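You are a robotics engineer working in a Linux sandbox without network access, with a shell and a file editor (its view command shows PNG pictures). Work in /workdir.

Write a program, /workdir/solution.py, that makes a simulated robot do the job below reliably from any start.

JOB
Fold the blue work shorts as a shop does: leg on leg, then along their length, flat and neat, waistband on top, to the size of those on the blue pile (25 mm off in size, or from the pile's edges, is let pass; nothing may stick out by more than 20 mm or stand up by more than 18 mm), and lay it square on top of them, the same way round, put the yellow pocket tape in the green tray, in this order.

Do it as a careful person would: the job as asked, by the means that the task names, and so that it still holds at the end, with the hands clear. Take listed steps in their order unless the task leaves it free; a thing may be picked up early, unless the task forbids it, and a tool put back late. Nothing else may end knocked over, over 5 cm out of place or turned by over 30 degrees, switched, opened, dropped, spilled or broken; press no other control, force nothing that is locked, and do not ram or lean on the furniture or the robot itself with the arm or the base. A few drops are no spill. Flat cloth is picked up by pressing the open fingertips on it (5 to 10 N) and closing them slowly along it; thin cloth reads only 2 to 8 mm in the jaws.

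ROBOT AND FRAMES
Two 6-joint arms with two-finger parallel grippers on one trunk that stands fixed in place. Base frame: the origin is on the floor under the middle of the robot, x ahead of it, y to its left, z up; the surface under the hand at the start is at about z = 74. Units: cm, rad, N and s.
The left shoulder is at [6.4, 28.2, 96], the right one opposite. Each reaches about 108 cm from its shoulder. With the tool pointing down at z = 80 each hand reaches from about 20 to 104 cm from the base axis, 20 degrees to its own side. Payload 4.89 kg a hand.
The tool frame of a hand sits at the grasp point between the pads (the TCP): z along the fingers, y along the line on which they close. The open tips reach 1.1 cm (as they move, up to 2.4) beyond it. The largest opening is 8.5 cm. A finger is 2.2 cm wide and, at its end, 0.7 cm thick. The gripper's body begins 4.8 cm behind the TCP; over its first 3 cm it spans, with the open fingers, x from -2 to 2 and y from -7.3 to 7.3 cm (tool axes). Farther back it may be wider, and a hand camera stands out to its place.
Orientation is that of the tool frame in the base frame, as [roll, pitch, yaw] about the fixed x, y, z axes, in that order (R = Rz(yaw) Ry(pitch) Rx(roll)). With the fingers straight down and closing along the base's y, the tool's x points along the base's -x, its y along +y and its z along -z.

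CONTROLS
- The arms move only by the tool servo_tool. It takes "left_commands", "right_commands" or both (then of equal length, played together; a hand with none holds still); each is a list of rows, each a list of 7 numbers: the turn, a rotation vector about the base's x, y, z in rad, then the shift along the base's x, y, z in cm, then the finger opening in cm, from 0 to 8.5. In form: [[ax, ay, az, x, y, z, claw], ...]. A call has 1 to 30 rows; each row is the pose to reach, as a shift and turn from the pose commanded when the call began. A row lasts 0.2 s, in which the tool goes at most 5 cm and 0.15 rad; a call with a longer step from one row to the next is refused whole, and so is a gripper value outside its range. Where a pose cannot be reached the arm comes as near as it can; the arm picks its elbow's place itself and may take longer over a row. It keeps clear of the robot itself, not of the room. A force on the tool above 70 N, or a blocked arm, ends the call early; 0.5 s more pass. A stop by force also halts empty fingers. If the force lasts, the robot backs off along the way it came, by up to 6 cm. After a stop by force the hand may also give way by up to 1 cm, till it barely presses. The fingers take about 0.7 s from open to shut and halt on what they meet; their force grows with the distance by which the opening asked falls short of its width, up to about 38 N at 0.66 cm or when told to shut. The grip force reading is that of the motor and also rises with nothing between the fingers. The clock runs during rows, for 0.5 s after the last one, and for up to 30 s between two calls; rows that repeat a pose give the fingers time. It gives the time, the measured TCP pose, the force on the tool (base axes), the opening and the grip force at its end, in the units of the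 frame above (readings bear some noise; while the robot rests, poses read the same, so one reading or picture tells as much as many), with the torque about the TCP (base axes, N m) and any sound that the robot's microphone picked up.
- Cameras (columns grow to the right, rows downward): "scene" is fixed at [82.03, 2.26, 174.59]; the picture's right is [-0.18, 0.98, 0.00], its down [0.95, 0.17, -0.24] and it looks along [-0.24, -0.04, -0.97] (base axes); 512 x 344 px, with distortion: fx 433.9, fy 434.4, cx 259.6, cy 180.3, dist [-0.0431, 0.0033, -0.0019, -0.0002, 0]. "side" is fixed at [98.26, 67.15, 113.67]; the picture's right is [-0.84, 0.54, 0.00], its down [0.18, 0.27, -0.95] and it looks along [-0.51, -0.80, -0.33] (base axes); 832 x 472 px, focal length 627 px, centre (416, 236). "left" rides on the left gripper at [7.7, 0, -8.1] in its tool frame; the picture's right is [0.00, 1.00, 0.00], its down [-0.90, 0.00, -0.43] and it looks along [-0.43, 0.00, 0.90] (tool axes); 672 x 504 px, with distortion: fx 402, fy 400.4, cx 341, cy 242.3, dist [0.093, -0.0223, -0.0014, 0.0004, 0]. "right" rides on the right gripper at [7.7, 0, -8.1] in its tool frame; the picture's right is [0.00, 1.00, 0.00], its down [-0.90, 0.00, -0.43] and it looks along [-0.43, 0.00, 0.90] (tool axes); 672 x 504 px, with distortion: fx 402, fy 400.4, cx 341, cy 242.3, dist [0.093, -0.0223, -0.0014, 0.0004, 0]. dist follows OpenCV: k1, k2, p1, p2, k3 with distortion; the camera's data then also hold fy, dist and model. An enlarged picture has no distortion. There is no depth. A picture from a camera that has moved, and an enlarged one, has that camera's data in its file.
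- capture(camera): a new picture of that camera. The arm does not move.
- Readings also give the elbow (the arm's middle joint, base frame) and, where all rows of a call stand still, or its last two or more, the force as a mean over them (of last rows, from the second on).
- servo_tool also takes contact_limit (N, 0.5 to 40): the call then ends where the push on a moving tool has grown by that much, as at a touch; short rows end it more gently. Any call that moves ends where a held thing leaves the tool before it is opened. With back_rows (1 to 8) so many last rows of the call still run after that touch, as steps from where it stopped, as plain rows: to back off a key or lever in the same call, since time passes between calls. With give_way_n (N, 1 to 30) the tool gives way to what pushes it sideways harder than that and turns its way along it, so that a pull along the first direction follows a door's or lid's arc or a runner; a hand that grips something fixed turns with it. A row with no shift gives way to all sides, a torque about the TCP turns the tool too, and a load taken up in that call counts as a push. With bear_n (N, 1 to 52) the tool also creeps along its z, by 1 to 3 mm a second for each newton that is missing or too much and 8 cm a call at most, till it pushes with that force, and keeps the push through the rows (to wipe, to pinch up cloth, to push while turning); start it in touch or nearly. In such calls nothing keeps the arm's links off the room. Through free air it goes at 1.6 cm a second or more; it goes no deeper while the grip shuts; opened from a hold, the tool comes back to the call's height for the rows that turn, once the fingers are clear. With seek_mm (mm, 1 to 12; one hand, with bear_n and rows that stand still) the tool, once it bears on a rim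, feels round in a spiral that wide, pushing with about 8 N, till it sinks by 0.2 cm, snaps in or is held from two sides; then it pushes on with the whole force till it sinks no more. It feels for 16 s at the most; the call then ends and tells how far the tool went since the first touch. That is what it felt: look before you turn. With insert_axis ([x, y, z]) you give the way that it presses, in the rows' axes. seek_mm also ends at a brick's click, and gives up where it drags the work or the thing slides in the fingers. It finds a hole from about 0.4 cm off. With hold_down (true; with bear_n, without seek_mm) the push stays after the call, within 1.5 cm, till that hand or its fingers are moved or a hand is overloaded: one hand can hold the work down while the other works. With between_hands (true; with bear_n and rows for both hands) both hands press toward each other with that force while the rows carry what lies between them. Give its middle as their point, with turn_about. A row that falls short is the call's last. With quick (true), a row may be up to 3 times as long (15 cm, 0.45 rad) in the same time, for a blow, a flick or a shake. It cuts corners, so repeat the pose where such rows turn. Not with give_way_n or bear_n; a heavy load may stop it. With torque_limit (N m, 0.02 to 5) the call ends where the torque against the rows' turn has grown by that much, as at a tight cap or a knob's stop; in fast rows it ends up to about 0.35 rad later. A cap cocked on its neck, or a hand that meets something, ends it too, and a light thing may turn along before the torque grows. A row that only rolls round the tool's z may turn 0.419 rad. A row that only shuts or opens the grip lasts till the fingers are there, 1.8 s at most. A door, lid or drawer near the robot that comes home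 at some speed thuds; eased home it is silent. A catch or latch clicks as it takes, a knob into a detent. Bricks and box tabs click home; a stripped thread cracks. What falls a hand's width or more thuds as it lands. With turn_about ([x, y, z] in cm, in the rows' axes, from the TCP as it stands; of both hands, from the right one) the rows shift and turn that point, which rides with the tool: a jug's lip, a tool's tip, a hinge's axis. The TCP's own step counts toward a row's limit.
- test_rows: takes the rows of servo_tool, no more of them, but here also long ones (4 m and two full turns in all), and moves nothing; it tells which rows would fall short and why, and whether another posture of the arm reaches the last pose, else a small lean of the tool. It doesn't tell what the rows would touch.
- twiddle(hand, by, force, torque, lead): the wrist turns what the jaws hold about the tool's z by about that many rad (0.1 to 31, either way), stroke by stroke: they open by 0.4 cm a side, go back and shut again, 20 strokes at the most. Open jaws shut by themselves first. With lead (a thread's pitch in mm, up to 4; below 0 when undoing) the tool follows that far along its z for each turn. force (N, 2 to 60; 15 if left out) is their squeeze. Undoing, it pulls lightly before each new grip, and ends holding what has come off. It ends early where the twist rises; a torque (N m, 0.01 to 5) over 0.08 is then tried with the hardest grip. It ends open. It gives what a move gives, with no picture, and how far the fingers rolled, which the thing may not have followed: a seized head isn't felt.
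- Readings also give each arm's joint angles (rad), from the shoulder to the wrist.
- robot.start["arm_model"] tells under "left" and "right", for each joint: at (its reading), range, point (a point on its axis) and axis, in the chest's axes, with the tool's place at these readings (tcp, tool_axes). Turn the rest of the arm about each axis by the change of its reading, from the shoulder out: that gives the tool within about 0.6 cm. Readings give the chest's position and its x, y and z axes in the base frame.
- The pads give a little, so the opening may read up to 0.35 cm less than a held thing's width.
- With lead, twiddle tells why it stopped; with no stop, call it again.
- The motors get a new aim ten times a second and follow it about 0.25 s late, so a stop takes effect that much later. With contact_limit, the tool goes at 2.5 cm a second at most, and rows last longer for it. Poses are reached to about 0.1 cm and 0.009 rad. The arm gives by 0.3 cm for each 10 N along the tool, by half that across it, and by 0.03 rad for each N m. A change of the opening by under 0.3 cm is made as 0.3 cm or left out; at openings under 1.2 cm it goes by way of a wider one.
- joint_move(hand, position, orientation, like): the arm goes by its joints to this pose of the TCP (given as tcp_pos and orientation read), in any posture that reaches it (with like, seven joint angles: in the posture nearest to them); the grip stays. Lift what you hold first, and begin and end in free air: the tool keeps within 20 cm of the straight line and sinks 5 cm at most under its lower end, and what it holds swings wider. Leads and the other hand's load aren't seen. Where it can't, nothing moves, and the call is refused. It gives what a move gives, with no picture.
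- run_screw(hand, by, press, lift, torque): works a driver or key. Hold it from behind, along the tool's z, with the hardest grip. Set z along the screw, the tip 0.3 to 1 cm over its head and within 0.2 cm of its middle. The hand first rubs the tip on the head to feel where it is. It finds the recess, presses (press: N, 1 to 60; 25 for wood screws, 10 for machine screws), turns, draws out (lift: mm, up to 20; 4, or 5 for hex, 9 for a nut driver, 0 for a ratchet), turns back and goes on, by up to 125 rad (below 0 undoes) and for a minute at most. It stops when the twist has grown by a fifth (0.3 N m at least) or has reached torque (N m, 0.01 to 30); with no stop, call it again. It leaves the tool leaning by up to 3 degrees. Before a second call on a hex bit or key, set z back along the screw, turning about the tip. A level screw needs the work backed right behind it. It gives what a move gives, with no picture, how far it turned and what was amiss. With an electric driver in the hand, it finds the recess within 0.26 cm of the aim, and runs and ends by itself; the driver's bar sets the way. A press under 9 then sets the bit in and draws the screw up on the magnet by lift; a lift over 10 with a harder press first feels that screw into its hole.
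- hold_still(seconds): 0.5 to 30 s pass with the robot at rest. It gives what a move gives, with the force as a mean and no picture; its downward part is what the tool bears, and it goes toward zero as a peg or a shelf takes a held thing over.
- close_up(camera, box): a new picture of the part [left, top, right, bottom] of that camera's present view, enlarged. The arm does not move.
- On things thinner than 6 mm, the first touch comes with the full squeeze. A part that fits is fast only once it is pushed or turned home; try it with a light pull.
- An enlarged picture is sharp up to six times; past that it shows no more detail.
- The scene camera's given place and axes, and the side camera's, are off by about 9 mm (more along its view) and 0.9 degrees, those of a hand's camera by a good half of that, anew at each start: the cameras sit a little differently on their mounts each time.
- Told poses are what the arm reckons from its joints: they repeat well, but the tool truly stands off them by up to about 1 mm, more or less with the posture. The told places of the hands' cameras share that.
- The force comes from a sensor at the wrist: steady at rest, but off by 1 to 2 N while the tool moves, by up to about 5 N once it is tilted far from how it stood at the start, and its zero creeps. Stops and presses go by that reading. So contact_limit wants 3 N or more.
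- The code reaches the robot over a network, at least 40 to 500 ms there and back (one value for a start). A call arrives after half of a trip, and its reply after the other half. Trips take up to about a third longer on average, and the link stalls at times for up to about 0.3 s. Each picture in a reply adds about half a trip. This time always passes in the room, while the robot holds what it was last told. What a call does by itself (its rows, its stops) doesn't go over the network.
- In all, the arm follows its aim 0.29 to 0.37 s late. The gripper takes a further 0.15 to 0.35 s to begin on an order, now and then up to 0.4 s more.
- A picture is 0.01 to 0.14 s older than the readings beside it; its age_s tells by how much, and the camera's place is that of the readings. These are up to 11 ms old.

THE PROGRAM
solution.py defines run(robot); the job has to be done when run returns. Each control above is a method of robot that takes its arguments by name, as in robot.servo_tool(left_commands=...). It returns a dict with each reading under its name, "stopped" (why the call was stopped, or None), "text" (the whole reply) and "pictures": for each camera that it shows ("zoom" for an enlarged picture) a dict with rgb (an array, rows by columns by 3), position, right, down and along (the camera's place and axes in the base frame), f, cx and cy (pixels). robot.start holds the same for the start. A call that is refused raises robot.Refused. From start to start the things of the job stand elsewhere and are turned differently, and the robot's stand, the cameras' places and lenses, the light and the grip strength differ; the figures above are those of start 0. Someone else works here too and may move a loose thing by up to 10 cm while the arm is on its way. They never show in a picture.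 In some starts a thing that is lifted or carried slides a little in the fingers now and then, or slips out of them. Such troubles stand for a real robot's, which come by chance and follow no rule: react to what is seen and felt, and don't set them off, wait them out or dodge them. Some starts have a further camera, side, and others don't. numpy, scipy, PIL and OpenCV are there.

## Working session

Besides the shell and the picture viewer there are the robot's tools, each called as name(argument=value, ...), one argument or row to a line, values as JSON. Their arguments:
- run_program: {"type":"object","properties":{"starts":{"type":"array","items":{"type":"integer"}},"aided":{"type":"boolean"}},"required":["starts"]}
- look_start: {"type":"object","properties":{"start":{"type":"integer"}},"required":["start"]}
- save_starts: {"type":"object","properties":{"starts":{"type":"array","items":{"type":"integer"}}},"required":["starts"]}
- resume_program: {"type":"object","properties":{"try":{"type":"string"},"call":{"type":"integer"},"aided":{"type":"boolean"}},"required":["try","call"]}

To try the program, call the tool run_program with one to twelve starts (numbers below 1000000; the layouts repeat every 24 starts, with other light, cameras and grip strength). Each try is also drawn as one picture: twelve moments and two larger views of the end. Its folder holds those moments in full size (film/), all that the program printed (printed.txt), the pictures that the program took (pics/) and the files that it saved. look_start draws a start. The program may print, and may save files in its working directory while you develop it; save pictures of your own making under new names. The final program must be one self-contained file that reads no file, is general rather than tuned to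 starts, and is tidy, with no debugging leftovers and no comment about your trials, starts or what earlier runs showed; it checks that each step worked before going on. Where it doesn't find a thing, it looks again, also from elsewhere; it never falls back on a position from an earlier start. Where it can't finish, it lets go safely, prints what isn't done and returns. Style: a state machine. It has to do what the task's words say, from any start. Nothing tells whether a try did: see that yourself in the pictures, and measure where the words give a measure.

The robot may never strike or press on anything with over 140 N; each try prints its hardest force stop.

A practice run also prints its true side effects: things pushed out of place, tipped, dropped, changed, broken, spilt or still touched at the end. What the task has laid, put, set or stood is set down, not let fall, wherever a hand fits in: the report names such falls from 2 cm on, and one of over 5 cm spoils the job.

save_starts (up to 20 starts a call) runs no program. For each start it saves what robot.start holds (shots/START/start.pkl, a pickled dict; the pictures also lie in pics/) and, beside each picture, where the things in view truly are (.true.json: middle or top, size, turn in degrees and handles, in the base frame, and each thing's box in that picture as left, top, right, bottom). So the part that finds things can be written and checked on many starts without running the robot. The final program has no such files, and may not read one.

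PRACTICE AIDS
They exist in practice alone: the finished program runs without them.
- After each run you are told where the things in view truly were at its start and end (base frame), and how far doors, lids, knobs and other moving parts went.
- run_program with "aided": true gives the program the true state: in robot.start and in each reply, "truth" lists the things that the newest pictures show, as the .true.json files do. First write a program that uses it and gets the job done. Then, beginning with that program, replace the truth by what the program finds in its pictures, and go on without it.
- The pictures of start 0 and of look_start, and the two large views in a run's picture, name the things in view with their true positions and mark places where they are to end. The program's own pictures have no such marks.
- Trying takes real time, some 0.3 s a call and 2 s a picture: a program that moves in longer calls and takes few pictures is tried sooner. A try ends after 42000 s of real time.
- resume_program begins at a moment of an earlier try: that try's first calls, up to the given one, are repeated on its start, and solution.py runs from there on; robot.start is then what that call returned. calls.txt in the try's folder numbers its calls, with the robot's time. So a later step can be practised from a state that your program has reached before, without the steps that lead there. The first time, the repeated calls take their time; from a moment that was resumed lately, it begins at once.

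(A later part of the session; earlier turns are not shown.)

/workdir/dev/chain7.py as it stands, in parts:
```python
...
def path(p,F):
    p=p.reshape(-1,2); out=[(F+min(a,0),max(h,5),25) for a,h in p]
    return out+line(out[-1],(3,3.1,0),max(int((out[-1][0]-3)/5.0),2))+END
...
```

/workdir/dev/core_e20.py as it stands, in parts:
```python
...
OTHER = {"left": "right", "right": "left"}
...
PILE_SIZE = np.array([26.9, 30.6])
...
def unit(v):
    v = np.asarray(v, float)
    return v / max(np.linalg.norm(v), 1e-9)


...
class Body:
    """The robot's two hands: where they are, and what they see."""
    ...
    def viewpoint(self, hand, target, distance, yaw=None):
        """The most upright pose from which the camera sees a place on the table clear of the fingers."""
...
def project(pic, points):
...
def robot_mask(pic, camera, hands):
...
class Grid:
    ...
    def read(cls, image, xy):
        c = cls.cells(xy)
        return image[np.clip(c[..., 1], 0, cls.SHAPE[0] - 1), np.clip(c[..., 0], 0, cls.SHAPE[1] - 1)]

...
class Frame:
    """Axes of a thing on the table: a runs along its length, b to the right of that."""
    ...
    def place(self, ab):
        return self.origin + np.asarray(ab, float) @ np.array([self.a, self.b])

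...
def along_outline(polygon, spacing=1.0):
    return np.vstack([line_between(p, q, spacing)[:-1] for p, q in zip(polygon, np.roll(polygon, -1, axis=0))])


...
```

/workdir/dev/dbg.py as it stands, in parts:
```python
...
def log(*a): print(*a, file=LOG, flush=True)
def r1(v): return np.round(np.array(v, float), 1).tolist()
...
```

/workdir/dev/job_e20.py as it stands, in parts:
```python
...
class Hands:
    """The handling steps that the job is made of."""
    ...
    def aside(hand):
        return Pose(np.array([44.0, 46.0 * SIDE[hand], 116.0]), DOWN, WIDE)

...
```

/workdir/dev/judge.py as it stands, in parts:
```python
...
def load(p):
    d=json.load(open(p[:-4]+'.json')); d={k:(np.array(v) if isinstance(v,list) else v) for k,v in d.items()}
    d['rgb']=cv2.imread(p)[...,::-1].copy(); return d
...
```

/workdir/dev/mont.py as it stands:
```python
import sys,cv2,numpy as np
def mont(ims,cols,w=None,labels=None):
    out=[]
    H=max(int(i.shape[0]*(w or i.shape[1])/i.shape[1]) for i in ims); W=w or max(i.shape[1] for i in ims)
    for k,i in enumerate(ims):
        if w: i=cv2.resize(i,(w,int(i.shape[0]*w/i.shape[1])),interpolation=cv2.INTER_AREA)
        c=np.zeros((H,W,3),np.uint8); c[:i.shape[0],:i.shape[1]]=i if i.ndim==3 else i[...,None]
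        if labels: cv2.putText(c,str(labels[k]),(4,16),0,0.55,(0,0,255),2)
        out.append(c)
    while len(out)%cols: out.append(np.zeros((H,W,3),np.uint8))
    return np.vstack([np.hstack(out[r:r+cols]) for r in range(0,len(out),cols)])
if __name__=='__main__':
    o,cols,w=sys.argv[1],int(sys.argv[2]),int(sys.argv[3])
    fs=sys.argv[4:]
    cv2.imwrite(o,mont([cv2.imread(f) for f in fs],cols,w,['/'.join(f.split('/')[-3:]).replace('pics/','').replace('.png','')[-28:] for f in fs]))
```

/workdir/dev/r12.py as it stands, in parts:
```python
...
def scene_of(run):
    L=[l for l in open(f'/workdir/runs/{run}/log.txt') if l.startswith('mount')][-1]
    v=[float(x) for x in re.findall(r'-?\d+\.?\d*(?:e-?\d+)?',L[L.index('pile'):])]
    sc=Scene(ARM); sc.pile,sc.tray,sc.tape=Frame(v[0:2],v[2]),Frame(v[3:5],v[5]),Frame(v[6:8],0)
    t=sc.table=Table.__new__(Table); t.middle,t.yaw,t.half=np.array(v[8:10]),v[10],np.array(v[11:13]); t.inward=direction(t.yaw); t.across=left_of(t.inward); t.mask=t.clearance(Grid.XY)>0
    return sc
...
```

```bash
cd /workdir/dev; sed -n 290,415p core.py; echo ------; cat e21.py dbg.py mk.sh all.sh dbl2.py fl.py; cat /tmp/ed.py
```

```text
        raise Trouble("no view of that place")

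    def capture(self, camera):
        """A picture, with the parts that the robot itself hides marked."""
        pic = remounted(self.robot.capture(camera=camera)["pictures"][camera], self.mounting.get(camera, np.zeros(6)))
        hidden = robot_mask(pic, camera, {h: (self.arm[h], self.pos(h), self.rot(h), self.opening(h)) for h in HANDS})
        return {**pic, "camera": camera, "hidden": hidden}


# ---------------------------------------------------------------- pictures

def camera_axes(pic):
    return np.array([pic["right"], pic["down"], pic["along"]], float).T


def remounted(pic, error):
    """The picture with its camera shifted and turned by the error, in the camera's own axes."""
    axes = camera_axes(pic)
    right, down, along = (axes @ Rotation.from_rotvec(error[3:], degrees=True).as_matrix()).T
    return {**pic, "position": pic["position"] + axes @ error[:3], "right": right, "down": down, "along": along}


def mounting_error(sightings):
    """The camera's error that makes its sightings of one mark agree, and the worst miss that is left."""
    def misses(x):
        found = []
        for pic, point in sightings:
            moved = remounted(pic, x[:6])
            ray = camera_axes(moved) @ camera_axes(pic).T @ (point - pic["position"])
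            found.append((moved["position"] + ray * (point[2] - moved["position"][2]) / ray[2])[:2] - x[6:])
        return np.ravel(found)

    fit = least_squares(lambda x: np.r_[misses(x) / 0.15, x[:6] / 0.5], np.r_[np.zeros(6), sightings[-1][1][:2]]).x
    return fit[:6], np.abs(misses(fit)).max()


def project(pic, points):
    d = np.asarray(points, np.float32) - np.float32(pic["position"])
    depth = d @ np.float32(pic["along"])
    safe = np.maximum(depth, 0.5)
    x, y = d @ np.float32(pic["right"]) / safe, d @ np.float32(pic["down"]) / safe
    k1, k2, p1, p2, _ = pic.get("dist", np.zeros(5))
    r2 = np.minimum(x * x + y * y, 1.5)
    gain = 1 + r2 * (k1 + r2 * k2)
    u = pic["cx"] + pic["f"] * (x * gain + 2 * p1 * x * y + p2 * (r2 + 2 * x * x))
    v = pic["cy"] + pic.get("fy", pic["f"]) * (y * gain + 2 * p2 * x * y + p1 * (r2 + 2 * y * y))
    return np.stack([u, v], -1).astype(np.float32), depth


def robot_mask(pic, camera, hands):
    mask = np.zeros(pic["rgb"].shape[:2], np.uint8)
    for hand, (arm, pos, rot, opening) in hands.items():
        if hand == camera:
            for side in (-1, 1):
                inner, end = opening / 2 - 0.5, finger_reach(opening) + 0.3
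                finger = [(x, side * y, z) for x in (-1.65, 1.65) for y, z in
                          ((inner, end), (inner + 2.0, end), (inner + 4.1, -3.5), (inner - 0.6, -5.0), (inner + 4.1, -5.0))]
                pixels, _ = project(pic, pos + np.array(finger) @ rot.T)
                cv2.fillConvexPoly(mask, cv2.convexHull(pixels.astype(np.int32)), 1)
        else:
            balls = arm.spheres(pos, rot)
            for pixel, depth, radius in zip(*project(pic, balls[:, :3]), balls[:, 3]):
                if depth > 8.0:
                    cv2.circle(mask, (int(pixel[0]), int(pixel[1])), int(1.15 * pic["f"] * radius / depth), 1, -1)
    return mask.astype(bool)


class Grid:
    """Square cells over the table's plane: columns run along x, rows along y."""

    CELL = 0.25
    ORIGIN = np.array([5.0, -80.0])
    SHAPE = (660, 540)
    XY = ORIGIN + CELL * np.dstack(np.meshgrid(np.arange(SHAPE[1]), np.arange(SHAPE[0])))

    @classmethod
    def cells(cls, xy):
        return np.round((np.asarray(xy) - cls.ORIGIN) / cls.CELL).astype(np.int32)

    @classmethod
    def fill(cls, polygon):
        return cv2.fillPoly(np.zeros(cls.SHAPE, np.uint8), [cls.cells(polygon)], 1).astype(bool)

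    @classmethod
    def read(cls, image, xy):
        c = cls.cells(xy)
        return image[np.clip(c[..., 1], 0, cls.SHAPE[0] - 1), np.clip(c[..., 0], 0, cls.SHAPE[1] - 1)]

    @classmethod
    def sample(cls, image, xy):
        cells = (np.reshape(xy, (-1, 2)) - cls.ORIGIN) / cls.CELL
        return map_coordinates(image, cells.T[::-1], order=1, mode="nearest").reshape(np.shape(xy)[:-1])

    @classmethod
    def morph(cls, mask, operation, radius):
        size = 2 * int(round(radius / cls.CELL)) + 1
        disc = cv2.getStructuringElement(cv2.MORPH_ELLIPSE, (size, size))
        return cv2.morphologyEx(mask.astype(np.uint8), operation, disc).astype(bool)

    @classmethod
    def depth(cls, mask):
        """How far each cell lies inside the mask."""
        return cls.CELL * cv2.distanceTransform(mask.astype(np.uint8), cv2.DIST_L2, 5)

    @classmethod
    def outside(cls, mask):
        """A function that gives how far points lie outside the mask; inside, it is below zero."""
        field = cls.depth(~mask) - cls.depth(mask)
        return lambda xy: cls.sample(field, xy)

    @classmethod
    def area(cls, mask):
        return float(mask.sum()) * cls.CELL ** 2

    @classmethod
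    def blobs(cls, mask, least):
        """Connected parts of at least that area, the largest first, with their holes filled."""
        found, _ = cv2.findContours(mask.astype(np.uint8), cv2.RETR_EXTERNAL, cv2.CHAIN_APPROX_SIMPLE)
        found = sorted((c for c in found if cv2.contourArea(c) * cls.CELL ** 2 >= least), key=cv2.contourArea, reverse=True)
        return [cv2.fillPoly(np.zeros(cls.SHAPE, np.uint8), [c], 1).astype(bool) for c in found]

    @classmethod
    def outline(cls, mask):
        found, _ = cv2.findContours(mask.astype(np.uint8), cv2.RETR_EXTERNAL, cv2.CHAIN_APPROX_NONE)
        return cls.ORIGIN + cls.CELL * max(found, key=cv2.contourArea)[:, 0]

------
class Dev(Logged):
    CAP = 380.0
    MOST_STACKINGS = 2
    def __init__(s, robot):
        super().__init__(robot); old = s.hands.check_holds; s.n = 0
        def check(hands=HANDS):
            if s.spy.tag == 'LAY_DOUBLED' and s.hands.tips()['left'][2] > 90: s.snap('side', 'scene')
            old(hands)
        s.hands.check_holds = check
    def step(s, state):
        if state in (State.FOLD, State.FLING, State.STACK, State.SMOOTH, State.LAY_DOUBLED, State.CHECK_LEGS, State.LEG_ON_LEG): s.CAP += 14
        nxt = super().step(state)
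        if state is State.FOLD: log('skew', s.skew); print('skew %.1f' % s.skew)
        if state in (State.FLING, State.STACK, State.SMOOTH): log('on pile', s.own(s.scene.pile)); print(state.name, s.swings, nxt.name, s.own(s.scene.pile)[:120])
        if state is State.STACK: s.snap('scene', 'side')
        if state is State.CHECK_LEGS: print('doubled', nxt.name, s.own(s.doubled)[:120])
        if state is State.CHECK_STACK:
            log('truth', s.spy.truth); s.snap('side')
            if s.layout in (15,) and s.spy.last["time"] < 290 and not s.visits[State.UNSTACK]: return State.UNSTACK
        return nxt
def run(robot): Dev(robot).run()


import time, pickle, traceback
np.set_printoptions(precision=1, suppress=True, linewidth=220, legacy='1.25')
T0 = time.time()
LOG = open('log.txt', 'w')
def log(*a): print(*a, file=LOG, flush=True)
def r1(v): return np.round(np.array(v, float), 1).tolist()
HEAPS = {0: (87.1, 3.3), 1: (76.9, -0.4), 2: (91.5, 17.5), 3: (76.5, -0.6), 4: (77.9, 15.9), 5: (88.6, 5.3), 6: (46.7, 5.7), 7: (84.2, 0.5), 8: (84.7, -3.9), 9: (77.6, -0.5), 10: (81.2, -0.4), 11: (58.1, 1.4), 12: (78.3, 5.8), 13: (81.3, 4.2), 14: (90.3, 14.0), 15: (74.2, 2.3), 16: (74.3, 0.9), 17: (79.1, 6.2), 18: (75.4, 16.9), 19: (75.6, 7.8), 20: (86.5, 16.5), 21: (60.2, 0.4), 22: (84.6, 5.6), 23: (89.9, -2.8)}
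class Spy:
    """dev only: logs every call"""
    def __init__(s, robot):
        s.r = robot; s.start = {'arm_model': {h: {'point': [[6.0, 42.0 * SIDE[h], 0.0]]} for h in HANDS}, 'chest position': [0, 0, 96.0], **robot.start}; s.Refused = robot.Refused; s.n = 0; s.last = robot.start; s.truth = robot.start.get('truth'); s.tag = ''; s.known = None; s.body = None
    def shorts(s):
        for t in s.truth or []:
            if 'own_corners' in t: s.known = t
        return s.known
    def __getattr__(s, name):
        def call(**kw):
            r = getattr(s.r, name)(**kw); s.n += 1
            s.truth = r.get('truth', s.truth)
            if name == 'capture':
                p = dict(r['pictures'][kw['camera']]); l = s.last
                p['state'] = {k: v for k, v in l.items() if k.startswith(('left_', 'right_'))}; p['truth'] = s.truth; p['camera'] = kw['camera']; p['tag'] = s.tag
                p['mounting'] = s.body.mounting.get(kw['camera'], np.zeros(6))
                p['rgb'] = cv2.imencode('.png', p['rgb'], [cv2.IMWRITE_PNG_COMPRESSION, 1])[1]
                pickle.dump(p, open('cap%03d.pkl' % s.n, 'wb'))
                log('  #%d capture %s %s' % (s.n, kw['camera'], s.tag))
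            elif 'left_tcp_pos' in r:
                s.last = r
                n = len(kw.get('left_commands', kw.get('right_commands', [])))
                log('  #%d rows %d wall %.0f t %.1f' % (s.n, n, time.time() - T0, r['time']), (r['stopped'] or '')[:110],
                    *['%s %s F%s o%.2f' % (h[0].upper(), np.array(r[h + '_tcp_pos']), np.array(r[h + '_wrist_force']), r[h + '_opening']) for h in HANDS if h + '_commands' in kw])
                for line in r['text'].split('\n'):
                    if any(w in line for w in ('out of reach', 'short by', 'sound', 'heard', 'slip', 'left the')): log('     !', line[:220])
                t = s.shorts()
                if t: log('       own', t['own_corners'], 'neck', t['neck'], 'top', t['top_z'], 'open', t['lies_open'])
            return r
        return call
def gaze(eye, target):
    sight = unit(target - eye); y = unit(np.cross(UP, sight)); z = turn(y, 15.5) @ sight
    rot = np.column_stack([np.cross(y, z), y, z]); return Pose(eye - rot @ Body.CAMERA, rot, WIDE)
class Logged(Job):
    CAP = 270.0
    def __init__(s, robot):
        s.spy = Spy(robot); super().__init__(s.spy); s.spy.body = s.body; t = s.spy.shorts()
        s.layout = robot.layout if type(robot).__name__ == 'Mock' else t and min(HEAPS, key=lambda n: dist(HEAPS[n], t['centre'][:2]))
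        s.trail = []
    def tag(s, t): s.spy.tag = t; log('==', t)
    def snap(s, *cams):
        for c in cams:
            try: s.body.capture(c)
            except s.spy.Refused: pass
    def own(s, frame):
        t = s.spy.shorts()
        if not t: return ''
        f = lambda q: r1([*frame.local(q[:2]), q[2]])
        return 'C %s W %s %s H %s %s top %s box %s' % (f(t['neck']), *[f(t['own_corners'][k]) for k in (2, 3, 0, 1)], t['top_z'], [f(q)[:2] for q in t.get('corners', [])])
    def step(s, state):
        s.tag(state.name); s.trail.append(state.name)
        if s.spy.last['time'] > s.CAP and state not in (State.CHECK_STACK, State.STOW_TAPE, State.CHECK_TAPE): print('time cap'); return State.GIVE_UP
        try: nxt = super().step(state)
        except (Trouble, s.spy.Refused) as e: log('TROUBLE', repr(e)[:300]); s.tag('trouble'); s.snap('scene', 'side'); raise
        sc = s.scene
        if state is State.CALIBRATE:
            log('mount', {h: np.round(m, 2).tolist() for h, m in s.body.mounting.items()}, 'pile', sc.pile.origin, sc.pile.yaw, 'tray', sc.tray.origin, sc.tray.yaw, 'tape', sc.tape.origin, 'table', sc.table.middle, sc.table.yaw, sc.table.half)
            log([t for t in s.spy.truth or [] if 'own_corners' not in t])
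        if state is State.INSPECT and s.shorts: log('area', s.shorts.area, 'seam', s.seam and (s.seam[0].origin, s.seam[0].yaw, s.seam[1], dist(s.seam[0].origin, s.seam[1]), r1(s.shorts.widths(s.seam[0])), 'band', s.shorts.band(s.seam[0])), 'lay', s.lay and (s.lay.frame.origin, s.lay.frame.yaw, s.lay.ends, s.shorts.notch(*s.lay.ends)))
        if state in (State.LAY_DOUBLED, State.CHECK_LEGS) and s.doubled: log('doubled', s.doubled.origin, s.doubled.yaw, s.own(s.doubled), 'twist', s.hands.twist)
        if state is State.CHECK_LEGS and s.shorts:
            shape = s.doubled.place(HALF_SHORTS); log('lacks', s.shorts.lacks(shape, sc.table), 'beyond', s.shorts.beyond(shape), 'pile', sc.pile.origin, sc.pile.yaw); s.snap('side')
        return nxt
    def run(s):
        try: super().run()
        except Exception: log(traceback.format_exc()); print(traceback.format_exc()[-700:]); s.snap('scene', 'side', 'left', 'right')
        print(' '.join(s.trail), 't %.0f' % s.spy.last['time'])
def restore(s, mount, pile, tray, tape, table):
    s.body.mounting.update({h: np.array(m) for h, m in mount.items()}); sc = s.scene
    sc.pile, sc.tray, sc.tape = Frame(*pile), Frame(*tray), Frame(tape, 0.0)
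    t = sc.table = Table.__new__(Table); t.middle, t.yaw, t.half = np.array(table[0]), table[1], np.array(table[2])
    t.inward = direction(t.yaw); t.across = left_of(t.inward); t.mask = t.clearance(Grid.XY) > 0.0
    for h in HANDS:
        if s.body.opening(h) > 1.6: s.body.aim[h] = s.body.aim[h]._replace(grip=min(s.body.opening(h), WIDE))
R36 = ({'left': [0.17, -0.08, -0.0, 0.07, 0.23, -0.05], 'right': [-0.17, 0.27, 0.29, 0.32, 0.29, 0.09]}, ([73.3, -18.2], -17.3), ([55.4, -35.9], 90.0), [52.9, -21.4], ([78.4, -6.4], 0.0, [30.8, 54.8]))
cd /workdir/dev; cat core.py job.py dbg.py $1 > ../solution.py
cd /workdir/dev; sh mk.sh ${3:-e14.py}
(python3 ideal.py $1 > /tmp/m1.txt 2>&1 &  python3 ideal.py $2 > /tmp/m2.txt 2>&1; wait); cat /tmp/m1.txt /tmp/m2.txt | grep -v '^STACK [0-9]\|^SMOOTH [0-9]\|^skew\|^FLING [0-9]\|^doubled' | uniq -c | sed 's/^ *1 //; s/SURVEY CALIBRATE[ PARK_TAPE]* INSPECT LIFT_HEAP TAKE_TAIL SPREAD INSPECT/../; s/LEG_ON_LEG LAY_DOUBLED CHECK_LEGS FOLD FLING STACK SMOOTH CHECK_STACK STOW_TAPE CHECK_TAPE/OK/' | cut -c1-520
"""doubled lays refitted with the present code"""
from r12 import *
import glob
tiles=[]
for run in sys.argv[1].split(','):
  for d in sorted(glob.glob(f'../runs/{run}*')):
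    r=d.split('/')[-1]
    L=open(d+'/log.txt').read().split('\n'); plans=[l for i,l in enumerate(L) if l.startswith('doubled') and not L[i+1].startswith('lacks')]
    if not plans: continue
    sc=scene_of(r)
    caps=[p for g in groups(r) for p in g if p['tag']=='CHECK_LEGS' and p['camera']=='left']
    for p,l0 in zip(caps,plans):
      v=[float(x) for x in re.findall(r'-?\d+\.?\d*(?:e-?\d+)?',l0)]; plan=Frame(v[:2],v[2]); sh=sc.shorts([p]); f=sh.doubled(plan)
      s=[t for t in p['truth'] if 'own_corners' in t][0]; own=np.array(s['own_corners']+[s['neck']])
      S=7; a,b=np.meshgrid(np.arange(6,-52,-1/S),np.arange(-6,34,1/S),indexing='ij'); XY=f.place(np.dstack([a,b]))
      px,_=project(p,np.dstack([XY,np.full(a.shape,74.7)]))
      im=cv2.remap(p['rgb'][...,::-1],px,None,cv2.INTER_CUBIC); g=im.astype(np.float32); m=np.median(g[100:250,60:150]); im=np.uint8(np.clip(130+(g-m)*130/m*1.3,0,255))
      im[~Grid.read(sh.seen,XY),2]=200
      q=lambda ab:np.int32(np.c_[(np.array(ab)[:,1]+6)*S,(6-np.array(ab)[:,0])*S])
      cv2.polylines(im,[q(HALF_SHORTS)],True,(0,200,255),1); cv2.polylines(im,[q(f.local(sh.outline))],True,(0,200,0),1)
      for k,pt in enumerate(q(f.local(own[:,:2]))): cv2.circle(im,tuple(map(int,pt)),3,(0,0,255) if k!=1 else (0,160,0),-1)
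      shape=f.place(HALF_SHORTS); la,be=sh.lacks(shape,sc.table),sh.beyond(shape)[0]
      print(r,'plan->fit',plan.local(f.origin).round(1),'%.1f'%(f.yaw-plan.yaw),'lacks %.1f beyond %.1f'%(la,be),'bmax %.1f'%f.local(sh.farthest(f.b))[1],'C',f.local(own[4,:2]).round(1),'W',f.local(own[2:4,:2]).round(1).tolist())
      cv2.putText(im,f'{d[-3:]} l{la:.1f} b{be:.1f}',(150,14),0,0.45,(0,0,0),1); tiles.append(im)
while len(tiles)%6: tiles.append(tiles[0]*0)
cv2.imwrite('/tmp/a.png',np.vstack([np.hstack(tiles[i:i+6]) for i in range(0,len(tiles),6)]))
from r12 import *
import glob
tiles=[]
for run in sys.argv[1].split(','):
  for d in sorted(glob.glob(f'../runs/{run}*')):
    r=d.split('/')[-1]
    L=[l for l in open(d+'/log.txt') if l.startswith('lacks')]
    if not L: continue
    sc=scene_of(r); v=[float(x) for x in re.findall(r'-?\d+\.?\d*',L[-1][L[-1].index('pile'):])]; P=Frame(v[:2],v[2])
    caps=[p for g in groups(r) for p in g if p['tag'] in('FOLD','FLING') and p['camera']=='scene']
    for k,p in enumerate(caps):
        e=far_edge(p,P,sc.table)
        if p['tag']=='FOLD': base=e; print(r,'base',e)
        else:
            s=[t for t in p['truth'] if 'own_corners' in t]; own=P.local(np.array(s[0]['own_corners']+[s[0]['neck']])[:,:2]) if s else np.zeros((5,2))
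            print('    gain',e-base,'C,W',own[[4,2,3],0])
        if k<3 and len(sys.argv)>2:
            S=8; a,b=np.meshgrid(np.arange(44,0,-1/S),np.arange(-6,34,1/S),indexing='ij'); XY=P.place(np.dstack([a,b]))
            px,_=project(p,np.dstack([XY,np.full(a.shape,PILE_TOP)])); im=cv2.remap(p['rgb'][...,::-1],px,None,cv2.INTER_CUBIC); im=np.uint8(255*(im/255.)**0.7)
            v=TopView(p,PILE_TOP,sc.table.mask); im[~Grid.read(v.seen,XY),2]=200
            q=lambda ab:np.int32(np.c_[(np.array(ab)[:,1]+6)*S,(44-np.array(ab)[:,0])*S])
            cv2.polylines(im,[q(PILE_OUTLINE)],True,(0,200,255),1)
            for x,b in zip(e,np.arange(4,14.1)):
                if x==x: cv2.circle(im,tuple(map(int,q([(x,b)])[0])),2,(0,255,0),-1)
            tiles.append(im)
if tiles:
    while len(tiles)%3: tiles.append(tiles[0]*0)
    cv2.imwrite('/tmp/a.png',np.vstack([np.hstack(tiles[i:i+3]) for i in range(0,len(tiles),3)]))
import re
def edit(path, pairs):
    s=open(path).read()
    for old,new in pairs:
        assert s.count(old)==1,(s.count(old),old)
        s=s.replace(old,new)
    open(path,'w').write(s)
def between(path,start,end,new):
    s=open(path).read(); assert s.count(start)==1,(s.count(start),start); i=s.index(start); j=s.index(end,i+len(start)) if end else len(s)
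    open(path,'w').write(s[:i]+new+s[j:])
```

```bash
cd /workdir/dev; cat r12.py | head -60; cat mock.py | head -120; cat ideal.py | head -80; ls ../runs | sed 's/_start.*//' | uniq -c
```

```text
from off import *
import importlib.util
exec(open('/workdir/dev/job.py').read())
import ast
def scene_of(run):
    L=[l for l in open(f'/workdir/runs/{run}/log.txt') if l.startswith('mount')][-1]
    v=[float(x) for x in re.findall(r'-?\d+\.?\d*(?:e-?\d+)?',L[L.index('pile'):])]
    sc=Scene(ARM); sc.pile,sc.tray,sc.tape=Frame(v[0:2],v[2]),Frame(v[3:5],v[5]),Frame(v[6:8],0)
    t=sc.table=Table.__new__(Table); t.middle,t.yaw,t.half=np.array(v[8:10]),v[10],np.array(v[11:13]); t.inward=direction(t.yaw); t.across=left_of(t.inward); t.mask=t.clearance(Grid.XY)>0
    return sc
if __name__=='__main__':
  ims=[]
  for r in sys.argv[1].split(','):
    sc=scene_of(r)
    for g in groups(r):
        if g[0]['tag']!='TAKE_TAIL': continue
        sh=sc.shorts(g[:1]); c=(76,12); im=zoom(g[:1],c,(22,26),74.7,9,2.5)
        px=lambda p:(int((c[1]+26-p[1])*9),int((c[0]+22-p[0])*9))
        for tip,way,ang in corners(sh.mask,3.0): cv2.circle(im,px(tip),7,(255,0,255),1); cv2.putText(im,'%d'%ang,px(tip-3*way),0,0.5,(255,0,255),1)
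        cv2.polylines(im,[np.array([px(p) for p in Grid.outline(sh.mask)])],True,(0,255,0),1)
        cv2.putText(im,r,(30,im.shape[0]-8),0,0.5,(0,255,255),1); ims.append(im)
  cv2.imwrite('/tmp/a.png',mont(ims,4,468))
"""kinematic robot + crude one-layer cloth, to catch bugs offline"""
import sys,os,pickle,json,importlib.util,copy
sys.path.insert(0,'/workdir/dev')
import numpy as np, cv2
from scipy.spatial import Delaunay
from scipy.spatial.transform import Rotation
import core as C
from t2 import truth as shot_truth
HALF=[(0,18.8),(4,19),(27,27.2),(46.5,29.7),(46.5,5.5),(28.7,0)]
PILES={0:(84.8,-33.2,6.5),1:(87.7,-42.8,-9.5),2:(94.4,-22.3,16.4),4:(86,-24,0),14:(92,-23,-10),16:(86,-39,5),18:(85,-24,-5),20:(90,-25,5)}
class Refused(Exception): pass
class Cloth:
    def __init__(s,centre,rng):
        poly=np.array(HALF+[(a,-b) for a,b in HALF[-2::-1]],np.float32)
        rim=C.along_outline(poly,3.6); g=np.array([(a,b) for a in np.arange(3,54,3.5) for b in np.arange(-31.5,32,3.5) if cv2.pointPolygonTest(poly,(float(a),float(b)),True)>2])
        s.uv=np.vstack([rim,g]); T=Delaunay(s.uv).simplices
        s.T=np.array([t for t in T if cv2.pointPolygonTest(poly,tuple(map(float,s.uv[t].mean(0))),True)>0.2])
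        E=np.unique(np.sort(np.vstack([s.T[:,[0,1]],s.T[:,[1,2]],s.T[:,[0,2]]]),1),axis=0); s.E=E
        n=len(s.uv); s.L=np.linalg.norm(s.uv[E[:,0]]-s.uv[E[:,1]],axis=1)
        from scipy.sparse import coo_matrix, csgraph
        d=np.linalg.norm(s.uv[:,None]-s.uv,axis=2); mid=(s.uv[:,None]+s.uv)/2
        ok=(d<11)&~((mid[...,0]>29)&(s.uv[:,None,1]*s.uv[None,:,1]<0)); s.geo=csgraph.shortest_path(np.where(ok,d,0))
        s.B=np.argwhere(np.triu(ok&(d>5.5)&(d<7.6))); s.LB=d[s.B[:,0],s.B[:,1]]
        mk=lambda E:coo_matrix((np.r_[np.ones(len(E)),-np.ones(len(E))],(np.r_[E[:,0],E[:,1]],np.r_[np.arange(len(E)),np.arange(len(E))])),(n,len(E))).tocsr()
        s.M=mk(E); s.MB=mk(s.B); s.MT=s.M.T.tocsr(); s.MBT=s.MB.T.tocsr()
        s.own=[np.argmin(np.linalg.norm(s.uv-p,axis=1)) for p in ((46.5,30),(46.5,-30),(0,-18.8),(0,18.8),(0,0))]
        D=Delaunay(s.uv); s.lines=[]
        for q in (np.linspace((4,-18.5),(4,18.5),20),np.linspace((4,0),(28.3,0),14)):
            k=D.find_simplex(q); w=np.einsum('nij,nj->ni',D.transform[k,:2],q-D.transform[k,2]); s.lines.append((D.simplices[k],np.c_[w,1-w.sum(1)]))
        x=s.uv.copy(); z=np.zeros(n)
        for nrm,off in (((0.35,-0.94),16),((-0.9,-0.43),-16),((0.1,1.0),21),((1,-0.2),44)):
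            nrm=C.unit(nrm); dd=x@nrm-off; x=x-2*np.maximum(dd,0)[:,None]*nrm
        x=(x-(x.min(0)+x.max(0))/2)@C.turn(C.UP,180+rng.uniform(-30,30))[:2,:2].T+centre
        s.x=np.c_[x,np.full(n,74.3)]; s.v=np.zeros((n,3)); s.pins={}; s.awake=0
    def step(s,floor,pins,dt=0.0125):
        s.v[:,2]-=981*dt; s.v*=0.985; p=s.x+s.v*dt; fl=floor(s.x); touch=(p[:,2]<fl)&(s.x[:,2]>fl-4)
        p[touch,:2]=s.x[touch,:2]
        for it in range(8):
            d=s.MT@p; l=np.sqrt((d*d).sum(1))+1e-9; p-=s.M@(d*(0.27*(l-s.L)/l)[:,None])
            if it%4==0: d=s.MBT@p; l=np.sqrt((d*d).sum(1))+1e-9; p-=s.MB@(d*(0.006*(l-s.LB)/l)[:,None])
            for i,q in pins:
                p[i]=q; 
                if it%4==3:
                    d=p-q; l=np.sqrt((d*d).sum(1))+1e-9; p-=d*(np.maximum(l-s.geo[i],0)/l)[:,None]
            p[touch,2]=np.maximum(p[touch,2],fl[touch])
        d=p[touch,:2]-s.x[touch,:2]; l=np.linalg.norm(d,axis=1,keepdims=True)+1e-9; p[touch,:2]=s.x[touch,:2]+d*np.maximum(l-0.06,0)/l
        s.v=(p-s.x)/dt; s.v[touch]*=0.3; s.x=p
class Mock:
    Refused=Refused
    def __init__(s,n,variant=None,slips=()):
        s.variant=variant; s.layout=n; s.start=st=pickle.load(open(f'/workdir/shots/{n}/start.pkl','rb')); th=shot_truth(n); s.t=0; s.slips=list(slips); s.calls=0
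        tr=th.get('green tray',{'centre':[42.1,-15.2],'yaw':-135}); s.tray=C.Frame(tr['centre'][:2],tr['yaw']+90)
        p=th.get('pile'); c=(*p['centre'][:2],p['yaw']+90) if p else PILES[n]; s.pile=C.Frame(C.Frame(c[:2],c[2]).place(-C.PILE_SIZE/2),c[2]); s.warn=[]
        s.tape=np.array(th['yellow pocket tape']['centre']); s.cloth=Cloth(np.array(th['blue work shorts']['centre'][:2]),np.random.default_rng(n))
        s.table=s.tray.place([(-8.5,24.5),(53,24.5),(53,-85.5),(-8.5,-85.5)])
        s.floor=np.where(C.Grid.fill(s.pile.place(C.PILE_OUTLINE)),77.5,np.where(C.Grid.fill(s.table),74.3,0.0))
        s.arm={h:C.Arm(st,h) for h in C.HANDS}; s.P={h:np.array(st[h+'_tcp_pos']) for h in C.HANDS}
        s.R={h:Rotation.from_euler('xyz',st[h+'_orientation']).as_matrix() for h in C.HANDS}; s.G={h:8.5 for h in C.HANDS}; s.held={}; s.cam=copy.deepcopy(st['pictures']); s.warn=[]
        st['truth']=s.truth(); s.film=[]
    def truth(s):
        x=s.cloth.x; o=np.round(x[s.cloth.own],1).tolist()
        return [dict(name='blue work shorts',centre=[0,0,0],own_corners=o[:4],neck=o[4],top_z=round(x[:,2].max(),1),lies_open=0)]
    def reply(s,stopped=None):
        r=dict(time=s.t,stopped=stopped,text='',truth=s.truth(),pictures={})
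        for h in C.HANDS:
            k=s.held.get(h); r.update({h+'_tcp_pos':s.P[h].tolist(),h+'_orientation':Rotation.from_matrix(s.R[h]).as_euler('xyz').tolist(),h+'_wrist_force':[0,0,0],h+'_finger_force':0,
               h+'_opening':s.G[h] if k is None else 5.1 if k=='tape' else 0.48*k[1]})
        return r
    def hold_still(s,seconds): s.t+=seconds+0.5; return s.reply()
    def servo_tool(s,quick=False,contact_limit=None,bear_n=None,**kw):
        s.calls+=1; rows={h:np.array(kw[h+'_commands']) for h in C.HANDS if h+'_commands' in kw}; base={h:(s.P[h].copy(),s.R[h].copy()) for h in rows}; n=len(next(iter(rows.values()))); s.t+=1.1
        for r in rows.values():
            d=np.diff(np.vstack([np.zeros(7),r]),axis=0); k=3 if quick else 1
            if len(r)!=n or n>30 or np.linalg.norm(d[:,3:6],axis=1).max()>5*k or np.linalg.norm(d[:,:3],axis=1).max()>0.15*k+0.01 or r[:,6].min()<0 or r[:,6].max()>8.5 or np.isnan(r).any(): raise Refused('bad rows %.2f %.2f'%(np.linalg.norm(d[:,3:6],axis=1).max(),np.linalg.norm(d[:,:3],axis=1).max()))
        for i in range(n):
            old={h:s.P[h]+1.8*s.R[h][:,2] for h in C.HANDS}; dt=0.2
            for h,r in rows.items():
                p=base[h][0]+r[i,3:6]; R=Rotation.from_rotvec(r[i,:3]).as_matrix()@base[h][1]
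                if contact_limit: dt=max(dt,C.dist(p,s.P[h])/2.5)
                if not s.arm[h].reaches(p,R,0.0): s.warn.append(f'call {s.calls} row {i} {h} unreachable {p.round(0)}')
                ax=s.arm[h].wrist(p,R)[2]
                if ax@R[:,0]>0.98: s.warn.append(f'call {s.calls} row {i} {h} joint6')
                low=min((p+R@q)[2] for q in ([0,7.3,-4.8],[0,-7.3,-4.8],[10,0,-8.1]))
                if low<74.6: s.warn.append(f'call {s.calls} row {i} {h} body low {low:.1f}')
                was=s.G[h]; s.P[h],s.R[h],s.G[h]=p,R,r[i,6]; tip=p+1.8*R[:,2]
                if h in s.held and s.G[h]>(5.2 if s.held[h]=='tape' else 1.5):
                    if s.held[h]=='tape': s.tape[2]=75.4
                    del s.held[h]
                elif h not in s.held and s.G[h]<4.6 and C.dist(s.tape[:2],p[:2])<1.5 and p[2]<78: s.held[h]='tape'
                elif h not in s.held and s.G[h]<0.1<was and bear_n:
                    d=np.linalg.norm(s.cloth.x-tip,axis=1); idx=[]
                    for j in np.argsort(d):
                        if d[j]<2.8 and all(s.cloth.geo[j,q]>9 for q in idx): idx.append(j)
                    if idx: s.held[h]=(idx,len(idx))
                if s.held.get(h)=='tape': s.tape=p-[0,0,1.1]
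            a,b=(s.arm[h].spheres(s.P[h],s.R[h]) for h in C.HANDS); gap=(np.linalg.norm(a[:,None,:3]-b[:,:3],axis=2)-a[:,None,3]-b[:,3]).min()
            if gap<-3.5: s.warn.append(f'call {s.calls} row {i} gap {gap:.1f}')
            hc=[h for h in s.held if s.held[h]!='tape']; s.cloth.awake=6 if hc else s.cloth.awake-1; s.t+=dt
            if s.cloth.awake>0:
                for u in np.arange(1,17)/16:
                    s.cloth.step(lambda x:C.Grid.read(s.floor,x[:,:2]),[(j,old[h]+u*(s.P[h]+1.8*s.R[h][:,2]-old[h])) for h in hc for j in s.held[h][0]])
            if s.slips and s.t>s.slips[0] and s.held:
                s.slips.pop(0); h=list(s.held)[-1]
                if s.held.pop(h)=='tape': s.tape[2]=75.4
                for _ in range(80): s.cloth.step(lambda x:C.Grid.read(s.floor,x[:,:2]),[(j,s.P[k]) for k in s.held if s.held[k]!='tape' for j in s.held[k][0]])
                return s.reply('a held thing left the tool')
            if len(hc)==2:
                over=C.dist(s.P['left'],s.P['right'])-min(s.cloth.geo[a,b] for a in s.held['left'][0] for b in s.held['right'][0])
                if contact_limit and over>-1: return s.reply('the force on the tool changed by as much as was asked')
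                if over>2.5: s.warn.append(f'call {s.calls} row {i} overstretch {over:.1f}')
        return s.reply()
    def capture(s,camera):
        if camera not in s.cam: raise Refused('no such camera')
        s.calls+=1; s.t+=0.35; p=dict(s.cam[camera])
        if camera in C.HANDS:
            R=s.R[camera]; p.update(position=s.P[camera]+R@[7.7,0,-8.1],right=R@[0,1,0],down=R@C.unit([-.9,0,-.43]),along=R@C.unit([-.43,0,.9]))
        im=np.zeros_like(p['rgb'])+np.uint8([95,95,100])
        def fill(pts,col):
            px,d=C.project(p,pts)
            if d.min()>3 and np.abs(px).max()<1500: cv2.fillPoly(im,[np.int32(px*8)],col,shift=3)
"""mock with the cloth set to its ideal state after each step: checks reach and plans per layout"""
from mock import *
def go(n,slips=()):
    d=f'/tmp/mock/{n}'; os.makedirs(d,exist_ok=True); os.chdir(d); os.system('rm -f *')
    spec=importlib.util.spec_from_file_location('sol','/workdir/solution.py'); sol=importlib.util.module_from_spec(spec); spec.loader.exec_module(sol)
    m=Mock(n,None,slips); S=sol.State; notes=[]
    def put(frame,ab,z=74.3): c=m.cloth; c.x=np.c_[frame.place(ab),np.full(len(ab),z)]; c.v[:]=0; c.awake=0
    class J(sol.Dev):
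        FORCED=0
        def step(s,state):
            w=len(m.warn); nxt=super().step(state); a,b=-m.cloth.uv[:,0],m.cloth.uv[:,1]; sc=s.scene
            if state is S.SPREAD:
                span=50. if s.visits[state]==1 else 54.5; f=sc.place_to_spread(s.tail==s.LONG_TAIL); t=np.clip((-a-28.7)/17.8,0,1); s.lay=sol.Lay(f,list(f.place([(0,-span/2),(0,span/2)])))
                if span==50: A=37+np.maximum(a,-28.7)-t*(10*abs(b)/29.7); B=b*(1+t*0.15)*(span/63)*np.interp(a,(-28,0),(1.15,0.45))
                else: A=40.+np.where(a>-28.7,a,-28.7-11.3*t*np.clip(abs(b)/22,0,1)); B=b
                put(f,np.c_[A,B]); notes.append('spread %s %.0f over %.0f'%(f.origin,f.yaw,-sc.table.clearance(f.origin)))
            if state is S.LAY_DOUBLED and nxt is S.CHECK_LEGS: put(s.doubled,np.c_[a,abs(b)]); notes.append('double %s %.0f hem %s'%(s.doubled.origin,s.doubled.yaw,sc.table.clearance(s.doubled.place([(-46.5,5.5),(-46.5,29.7)]))))
            if state is S.FLING:
                put(sc.pile,np.c_[abs(a+26.8)+5.5,abs(b)],77.8); g=sol.far_edge(s.body.capture('scene'),sc.pile,sc.table)-s.pile_edge; notes.append('lanes %d %d'%((~np.isnan(g)).sum(),(~np.isnan(s.pile_edge)).sum())); nxt=S.STACK
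            if state is S.STACK: put(sc.pile,np.c_[abs(a+26.8),abs(b)],77.8)
            if len(m.warn)>w:
                ws=[x for x in m.warn[w:] if 'overstretch' not in x]
                if ws: notes.append('WARN %s %s'%(state.name,ws[::max(1,len(ws)//2)][:3]))
            return nxt
        def swing(s,reach,span):
            r=super().swing(reach,span); s.reach=reach; return r
        def pinch(s,pinches,**k):
            if s.trail[-1] in ('LEG_ON_LEG','FOLD'): notes.append('tilt %s'%([round(np.degrees(np.arccos(min(1,-p.pose.rot[2,2])))) for p in pinches.values()]))
            super().pinch(pinches,**k)
    j=J(m); old=j.hands.longest_drape
    def ld(ends,drag,depth,longest,roll=0.0):
        p=old(ends,drag,depth,longest,roll)
        if p: notes.append('run%.0f'%min(sol.dist(p[0][h].tip[:2],p[-1][h].tip[:2]) for h in p[0]))
        return p
    j.hands.longest_drape=ld; j.run(); print('## layout',n,'reach',getattr(j,'reach',None),'|',' | '.join(notes))
for n in map(int,sys.argv[1].split(',')): go(n,[float(x) for x in sys.argv[2].split(',')] if len(sys.argv)>2 else ())
      1 004
      3 005
     12 006
      6 007
      3 008
      6 009
      6 010
      6 011
      1 012
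      1 013
      6 014
      6 015
      6 016
      6 017
      6 018
      1 019
      6 020
      6 021
      6 022
     12 023
      6 024
     12 025
```

```bash
cd /workdir/dev; cat off.py | head -40; cat > s34.py <<'E'
"""visibility of the doubled shape for candidate viewpoints"""
from r12 import *
import glob
st=pickle.load(open('/workdir/shots/0/start.pkl','rb'))
class R: start=st
B=Body(R)
base=st['pictures']['left']
def pic_of(h,pose,other):
    Rr=pose.rot; p=dict(base); p.update(position=pose.pos+Rr@[7.7,0,-8.1],right=Rr@[0,1,0],down=Rr@unit([-.9,0,-.43]),along=Rr@unit([-.43,0,.9]))
    hid=robot_mask(p,h,{h:(B.arm[h],pose.pos,pose.rot,8.5),OTHER[h]:(B.arm[OTHER[h]],other.pos,other.rot,8.5)})
    return p,hid
def vis(p,hid,pts):
    px,d=project(p,np.c_[pts,np.full(len(pts),74.7)]); u,v=np.int32(px.T); ok=(u>3)&(v>3)&(u<668)&(v<500)
    return ok&~hid[np.clip(v,0,503),np.clip(u,0,671)]
seen=set(); tot={}
BIG=np.array([(2,-2),(2,21),(-27,30),(-49,33),(-49,3),(-29,-2)])
for d in sorted(glob.glob('../runs/02[0-35]*')):
    r=d.split('/')[-1]; n=int(r.split('start')[1])%24
    if n in seen or not os.path.exists(d+'/log.txt'): continue
    L=open(d+'/log.txt').read().split('\n'); plans=[l for i,l in enumerate(L) if l.startswith('doubled') and not L[i+1].startswith('lacks')]
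    if not plans: continue
    seen.add(n); sc=scene_of(r); v=[float(x) for x in re.findall(r'-?\d+\.?\d*(?:e-?\d+)?',plans[0])]; f=Frame(v[:2],v[2])
    right=B.viewpoint('right',sc.pile.place(PILE_SIZE/2),54.)
    pts=f.place(along_outline(BIG)); out=[]
    for name,(ab,D,yaw) in dict(old=((-23,14),54,None),a=((-22,10),56,f.yaw),b=((-22,12),60,f.yaw),c=((-20,12),60,f.yaw),d=((-20,14),62,f.yaw),e=((-18,12),60,f.yaw),g=((-20,12),60,None),h=((-16,12),60,f.yaw),i=((-23,12),60,f.yaw+90),j=((-23,12),60,f.yaw-90)).items():
        try: g=B.viewpoint('left',f.place(ab),D,yaw)
        except Trouble: out.append(name+' --'); continue
        gap=B.gap({'left':g,'right':right}); p,hid=pic_of('left',g,right if gap>=0 else Hands.aside('right')); s=vis(p,hid,pts)
        out.append('%s %d g%.0f'%(name,(~s).sum(),gap)); tot[name]=tot.get(name,0)+(~s).sum()
    print(n,r1(f.origin) if 0 else f.origin.round(),round(f.yaw),' | '.join(out))
print(tot)
E
python3 s34.py
```

```text
import sys,pickle,glob,re; sys.path.insert(0,'/workdir/dev')
from core import *
from mont import mont
np.set_printoptions(precision=1,suppress=True,linewidth=220)
S0=pickle.load(open('/workdir/shots/3/start.pkl','rb'))
ARM={h:Arm(S0,h) for h in HANDS}
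def cap(f):
    p=pickle.load(open(f,'rb')); p['rgb']=cv2.imdecode(p['rgb'],1); s=p['state']
    if 'mounting' in p: p=remounted(p,p['mounting'])
    p['hidden']=robot_mask(p,p['camera'],{h:(ARM[h],np.array(s[h+'_tcp_pos']),Rotation.from_euler('xyz',s[h+'_orientation']).as_matrix(),s[h+'_opening']) for h in HANDS})
    return p
def caps(run): return sorted(glob.glob(f'/workdir/runs/{run}/**/cap*.pkl',recursive=True))
def show(img):
    "grid image -> robot's view (x up, y left), BGR"
    if img.ndim==2: img=np.dstack([img.astype(np.uint8)*255]*3)
    return np.ascontiguousarray(img.transpose(1,0,2)[::-1,::-1,::-1])
def poly(img,pts,col,closed=True,w=1): cv2.polylines(img,[Grid.cells(pts).reshape(-1,1,2)],closed,col,w)
def dot(img,p,col,r=4): cv2.circle(img,tuple(int(v) for v in Grid.cells(np.asarray(p)[:2])),r,col,-1)
def ortho_of(ps,z=74.7,box=(35,125,-55,65),scale=1,own=True):
    img=np.zeros(Grid.SHAPE+(3,),np.uint8)
    for p in ps:
        v=TopView(p,z); img[v.seen]=v.rgb[v.seen]
    img=(255*(img/255.)**0.7).astype(np.uint8)
    if own:
        for t in ps[-1]['truth'] or []:
            if 'own_corners' in t:
                for k,c in enumerate(t['own_corners']+[t['neck']]): dot(img,c,[(255,0,0),(255,0,0),(0,255,0),(0,255,0),(255,255,0)][k],3)
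    (c0,r0),(c1,r1)=Grid.cells((box[0],box[2])),Grid.cells((box[1],box[3]))
    return show(img[r0:r1,c0:c1])
def groups(run):
    G=[]
    for f in caps(run):
        p=cap(f); p['n']=int(f[-7:-4])
        if G and G[-1][-1]['tag']==p['tag'] and G[-1][-1]['n']==p['n']-1: G[-1].append(p)
        else: G.append([p])
    return G
def raw(p):
    im=(255*(p['rgb']/255.)**0.7).astype(np.uint8)[...,::-1]
    return np.ascontiguousarray(im[::-1,::-1] if p['camera'] in HANDS and np.array(p['down'])[2]>0.3 else im)
def zoom(p,c,half=22,z=75.0,px=18,gain=2.0,ticks=True):Traceback (most recent call last):
  File "/workdir/dev/s34.py", line 19, in <module>
    if n in seen or not os.path.exists(d+'/log.txt'): continue
                        ^^
NameError: name 'os' is not defined. Did you forget to import 'os'?
```

```bash
cd /workdir/dev; sed -i 's/^import glob/import glob,os/' s34.py; python3 s34.py
```

```text
3 [95. 28.] 5 old 34 g30 | a 36 g35 | b 32 g34 | c 37 g35 | d 35 g34 | e 41 g35 | g 22 g34 | h 45 g35 | i 8 g36 | j 19 g23
6 [81. 34.] 5 old 30 g33 | a 33 g39 | b 0 g38 | c 34 g38 | d 32 g37 | e 38 g38 | g 17 g37 | h 44 g39 | i 8 g43 | j 17 g27
7 [103.  -6.] -55 old 33 g22 | a 39 g22 | b 35 g21 | c 39 g20 | d 37 g20 | e 43 g19 | g 29 g22 | h 47 g19 | i 2 g30 | j 18 g19
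14 [103.   6.] -55 old 30 g25 | a 37 g23 | b 31 g23 | c 37 g21 | d 35 g21 | e 41 g20 | g 27 g27 | h 47 g20 | i 5 g32 | j 17 g23
8 [103.  -6.] -55 old 33 g25 | a 39 g25 | b 35 g24 | c 39 g23 | d 37 g22 | e 43 g22 | g 29 g26 | h 47 g22 | i 2 g33 | j 18 g22
1 [101.  22.] 5 old 32 g32 | a 37 g37 | b 33 g38 | c 37 g38 | d 36 g37 | e 41 g37 | g 20 g36 | h 46 g37 | i 8 g38 | j 19 g25
4 [101.  34.] 0 old 40 g25 | a 36 g29 | b 34 g29 | c 38 g29 | d 36 g28 | e 42 g29 | g 36 g28 | h 46 g29 | i 8 g33 | j 19 g20
9 [105.  24.] 0 old 39 g26 | a 37 g29 | b 33 g30 | c 37 g29 | d 35 g29 | e 42 g29 | g 28 g28 | h 47 g30 | i 7 g32 | j 19 g19
20 [103.  30.] 0 old 39 g24 | a 37 g29 | b 33 g28 | c 38 g29 | d 36 g28 | e 42 g28 | g 36 g28 | h 46 g28 | i 7 g32 | j 19 g19
2 [97. 34.] 5 old 36 g25 | a 36 g30 | b 32 g29 | c 37 g30 | d 35 g29 | e 41 g29 | g 27 g29 | h 46 g29 | i 8 g32 | j 19 g20
10 [99. 24.] 5 old 32 g32 | a 37 g37 | b 33 g36 | c 37 g36 | d 36 g36 | e 41 g37 | g 21 g36 | h 46 g37 | i 8 g37 | j 19 g25
12 [95. 28.] 5 old 34 g33 | a 36 g38 | b 32 g37 | c 37 g38 | d 35 g37 | e 41 g38 | g 22 g37 | h 45 g37 | i 8 g39 | j 19 g26
15 [101.  28.] 5 old 35 g27 | a 37 g32 | b 33 g31 | c 37 g32 | d 35 g31 | e 41 g32 | g 24 g31 | h 45 g32 | i 8 g33 | j 19 g21
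22 [99. 32.] 5 old 36 g25 | a 36 g30 | b 33 g30 | c 37 g29 | d 35 g28 | e 41 g29 | g 25 g28 | h 46 g30 | i 8 g32 | j 19 g20
5 [105.  26.] 5 old 34 g27 | a 37 g32 | b 33 g31 | c 37 g31 | d 35 g30 | e 42 g32 | g 23 g29 | h 46 g31 | i 7 g33 | j 19 g21
13 [95. 28.] 5 old 34 g31 | a 36 g36 | b 32 g35 | c 37 g36 | d 35 g35 | e 41 g35 | g 22 g34 | h 45 g35 | i 8 g37 | j 19 g24
16 [99. 22.] 5 old 33 g33 | a 37 g38 | b 33 g37 | c 37 g39 | d 36 g37 | e 41 g38 | g 19 g37 | h 46 g38 | i 8 g37 | j 19 g26
{'old': np.int64(584), 'a': np.int64(623), 'b': np.int64(527), 'c': np.int64(632), 'd': np.int64(601), 'e': np.int64(702), 'g': np.int64(427), 'h': np.int64(780), 'i': np.int64(118), 'j': np.int64(317)}
```

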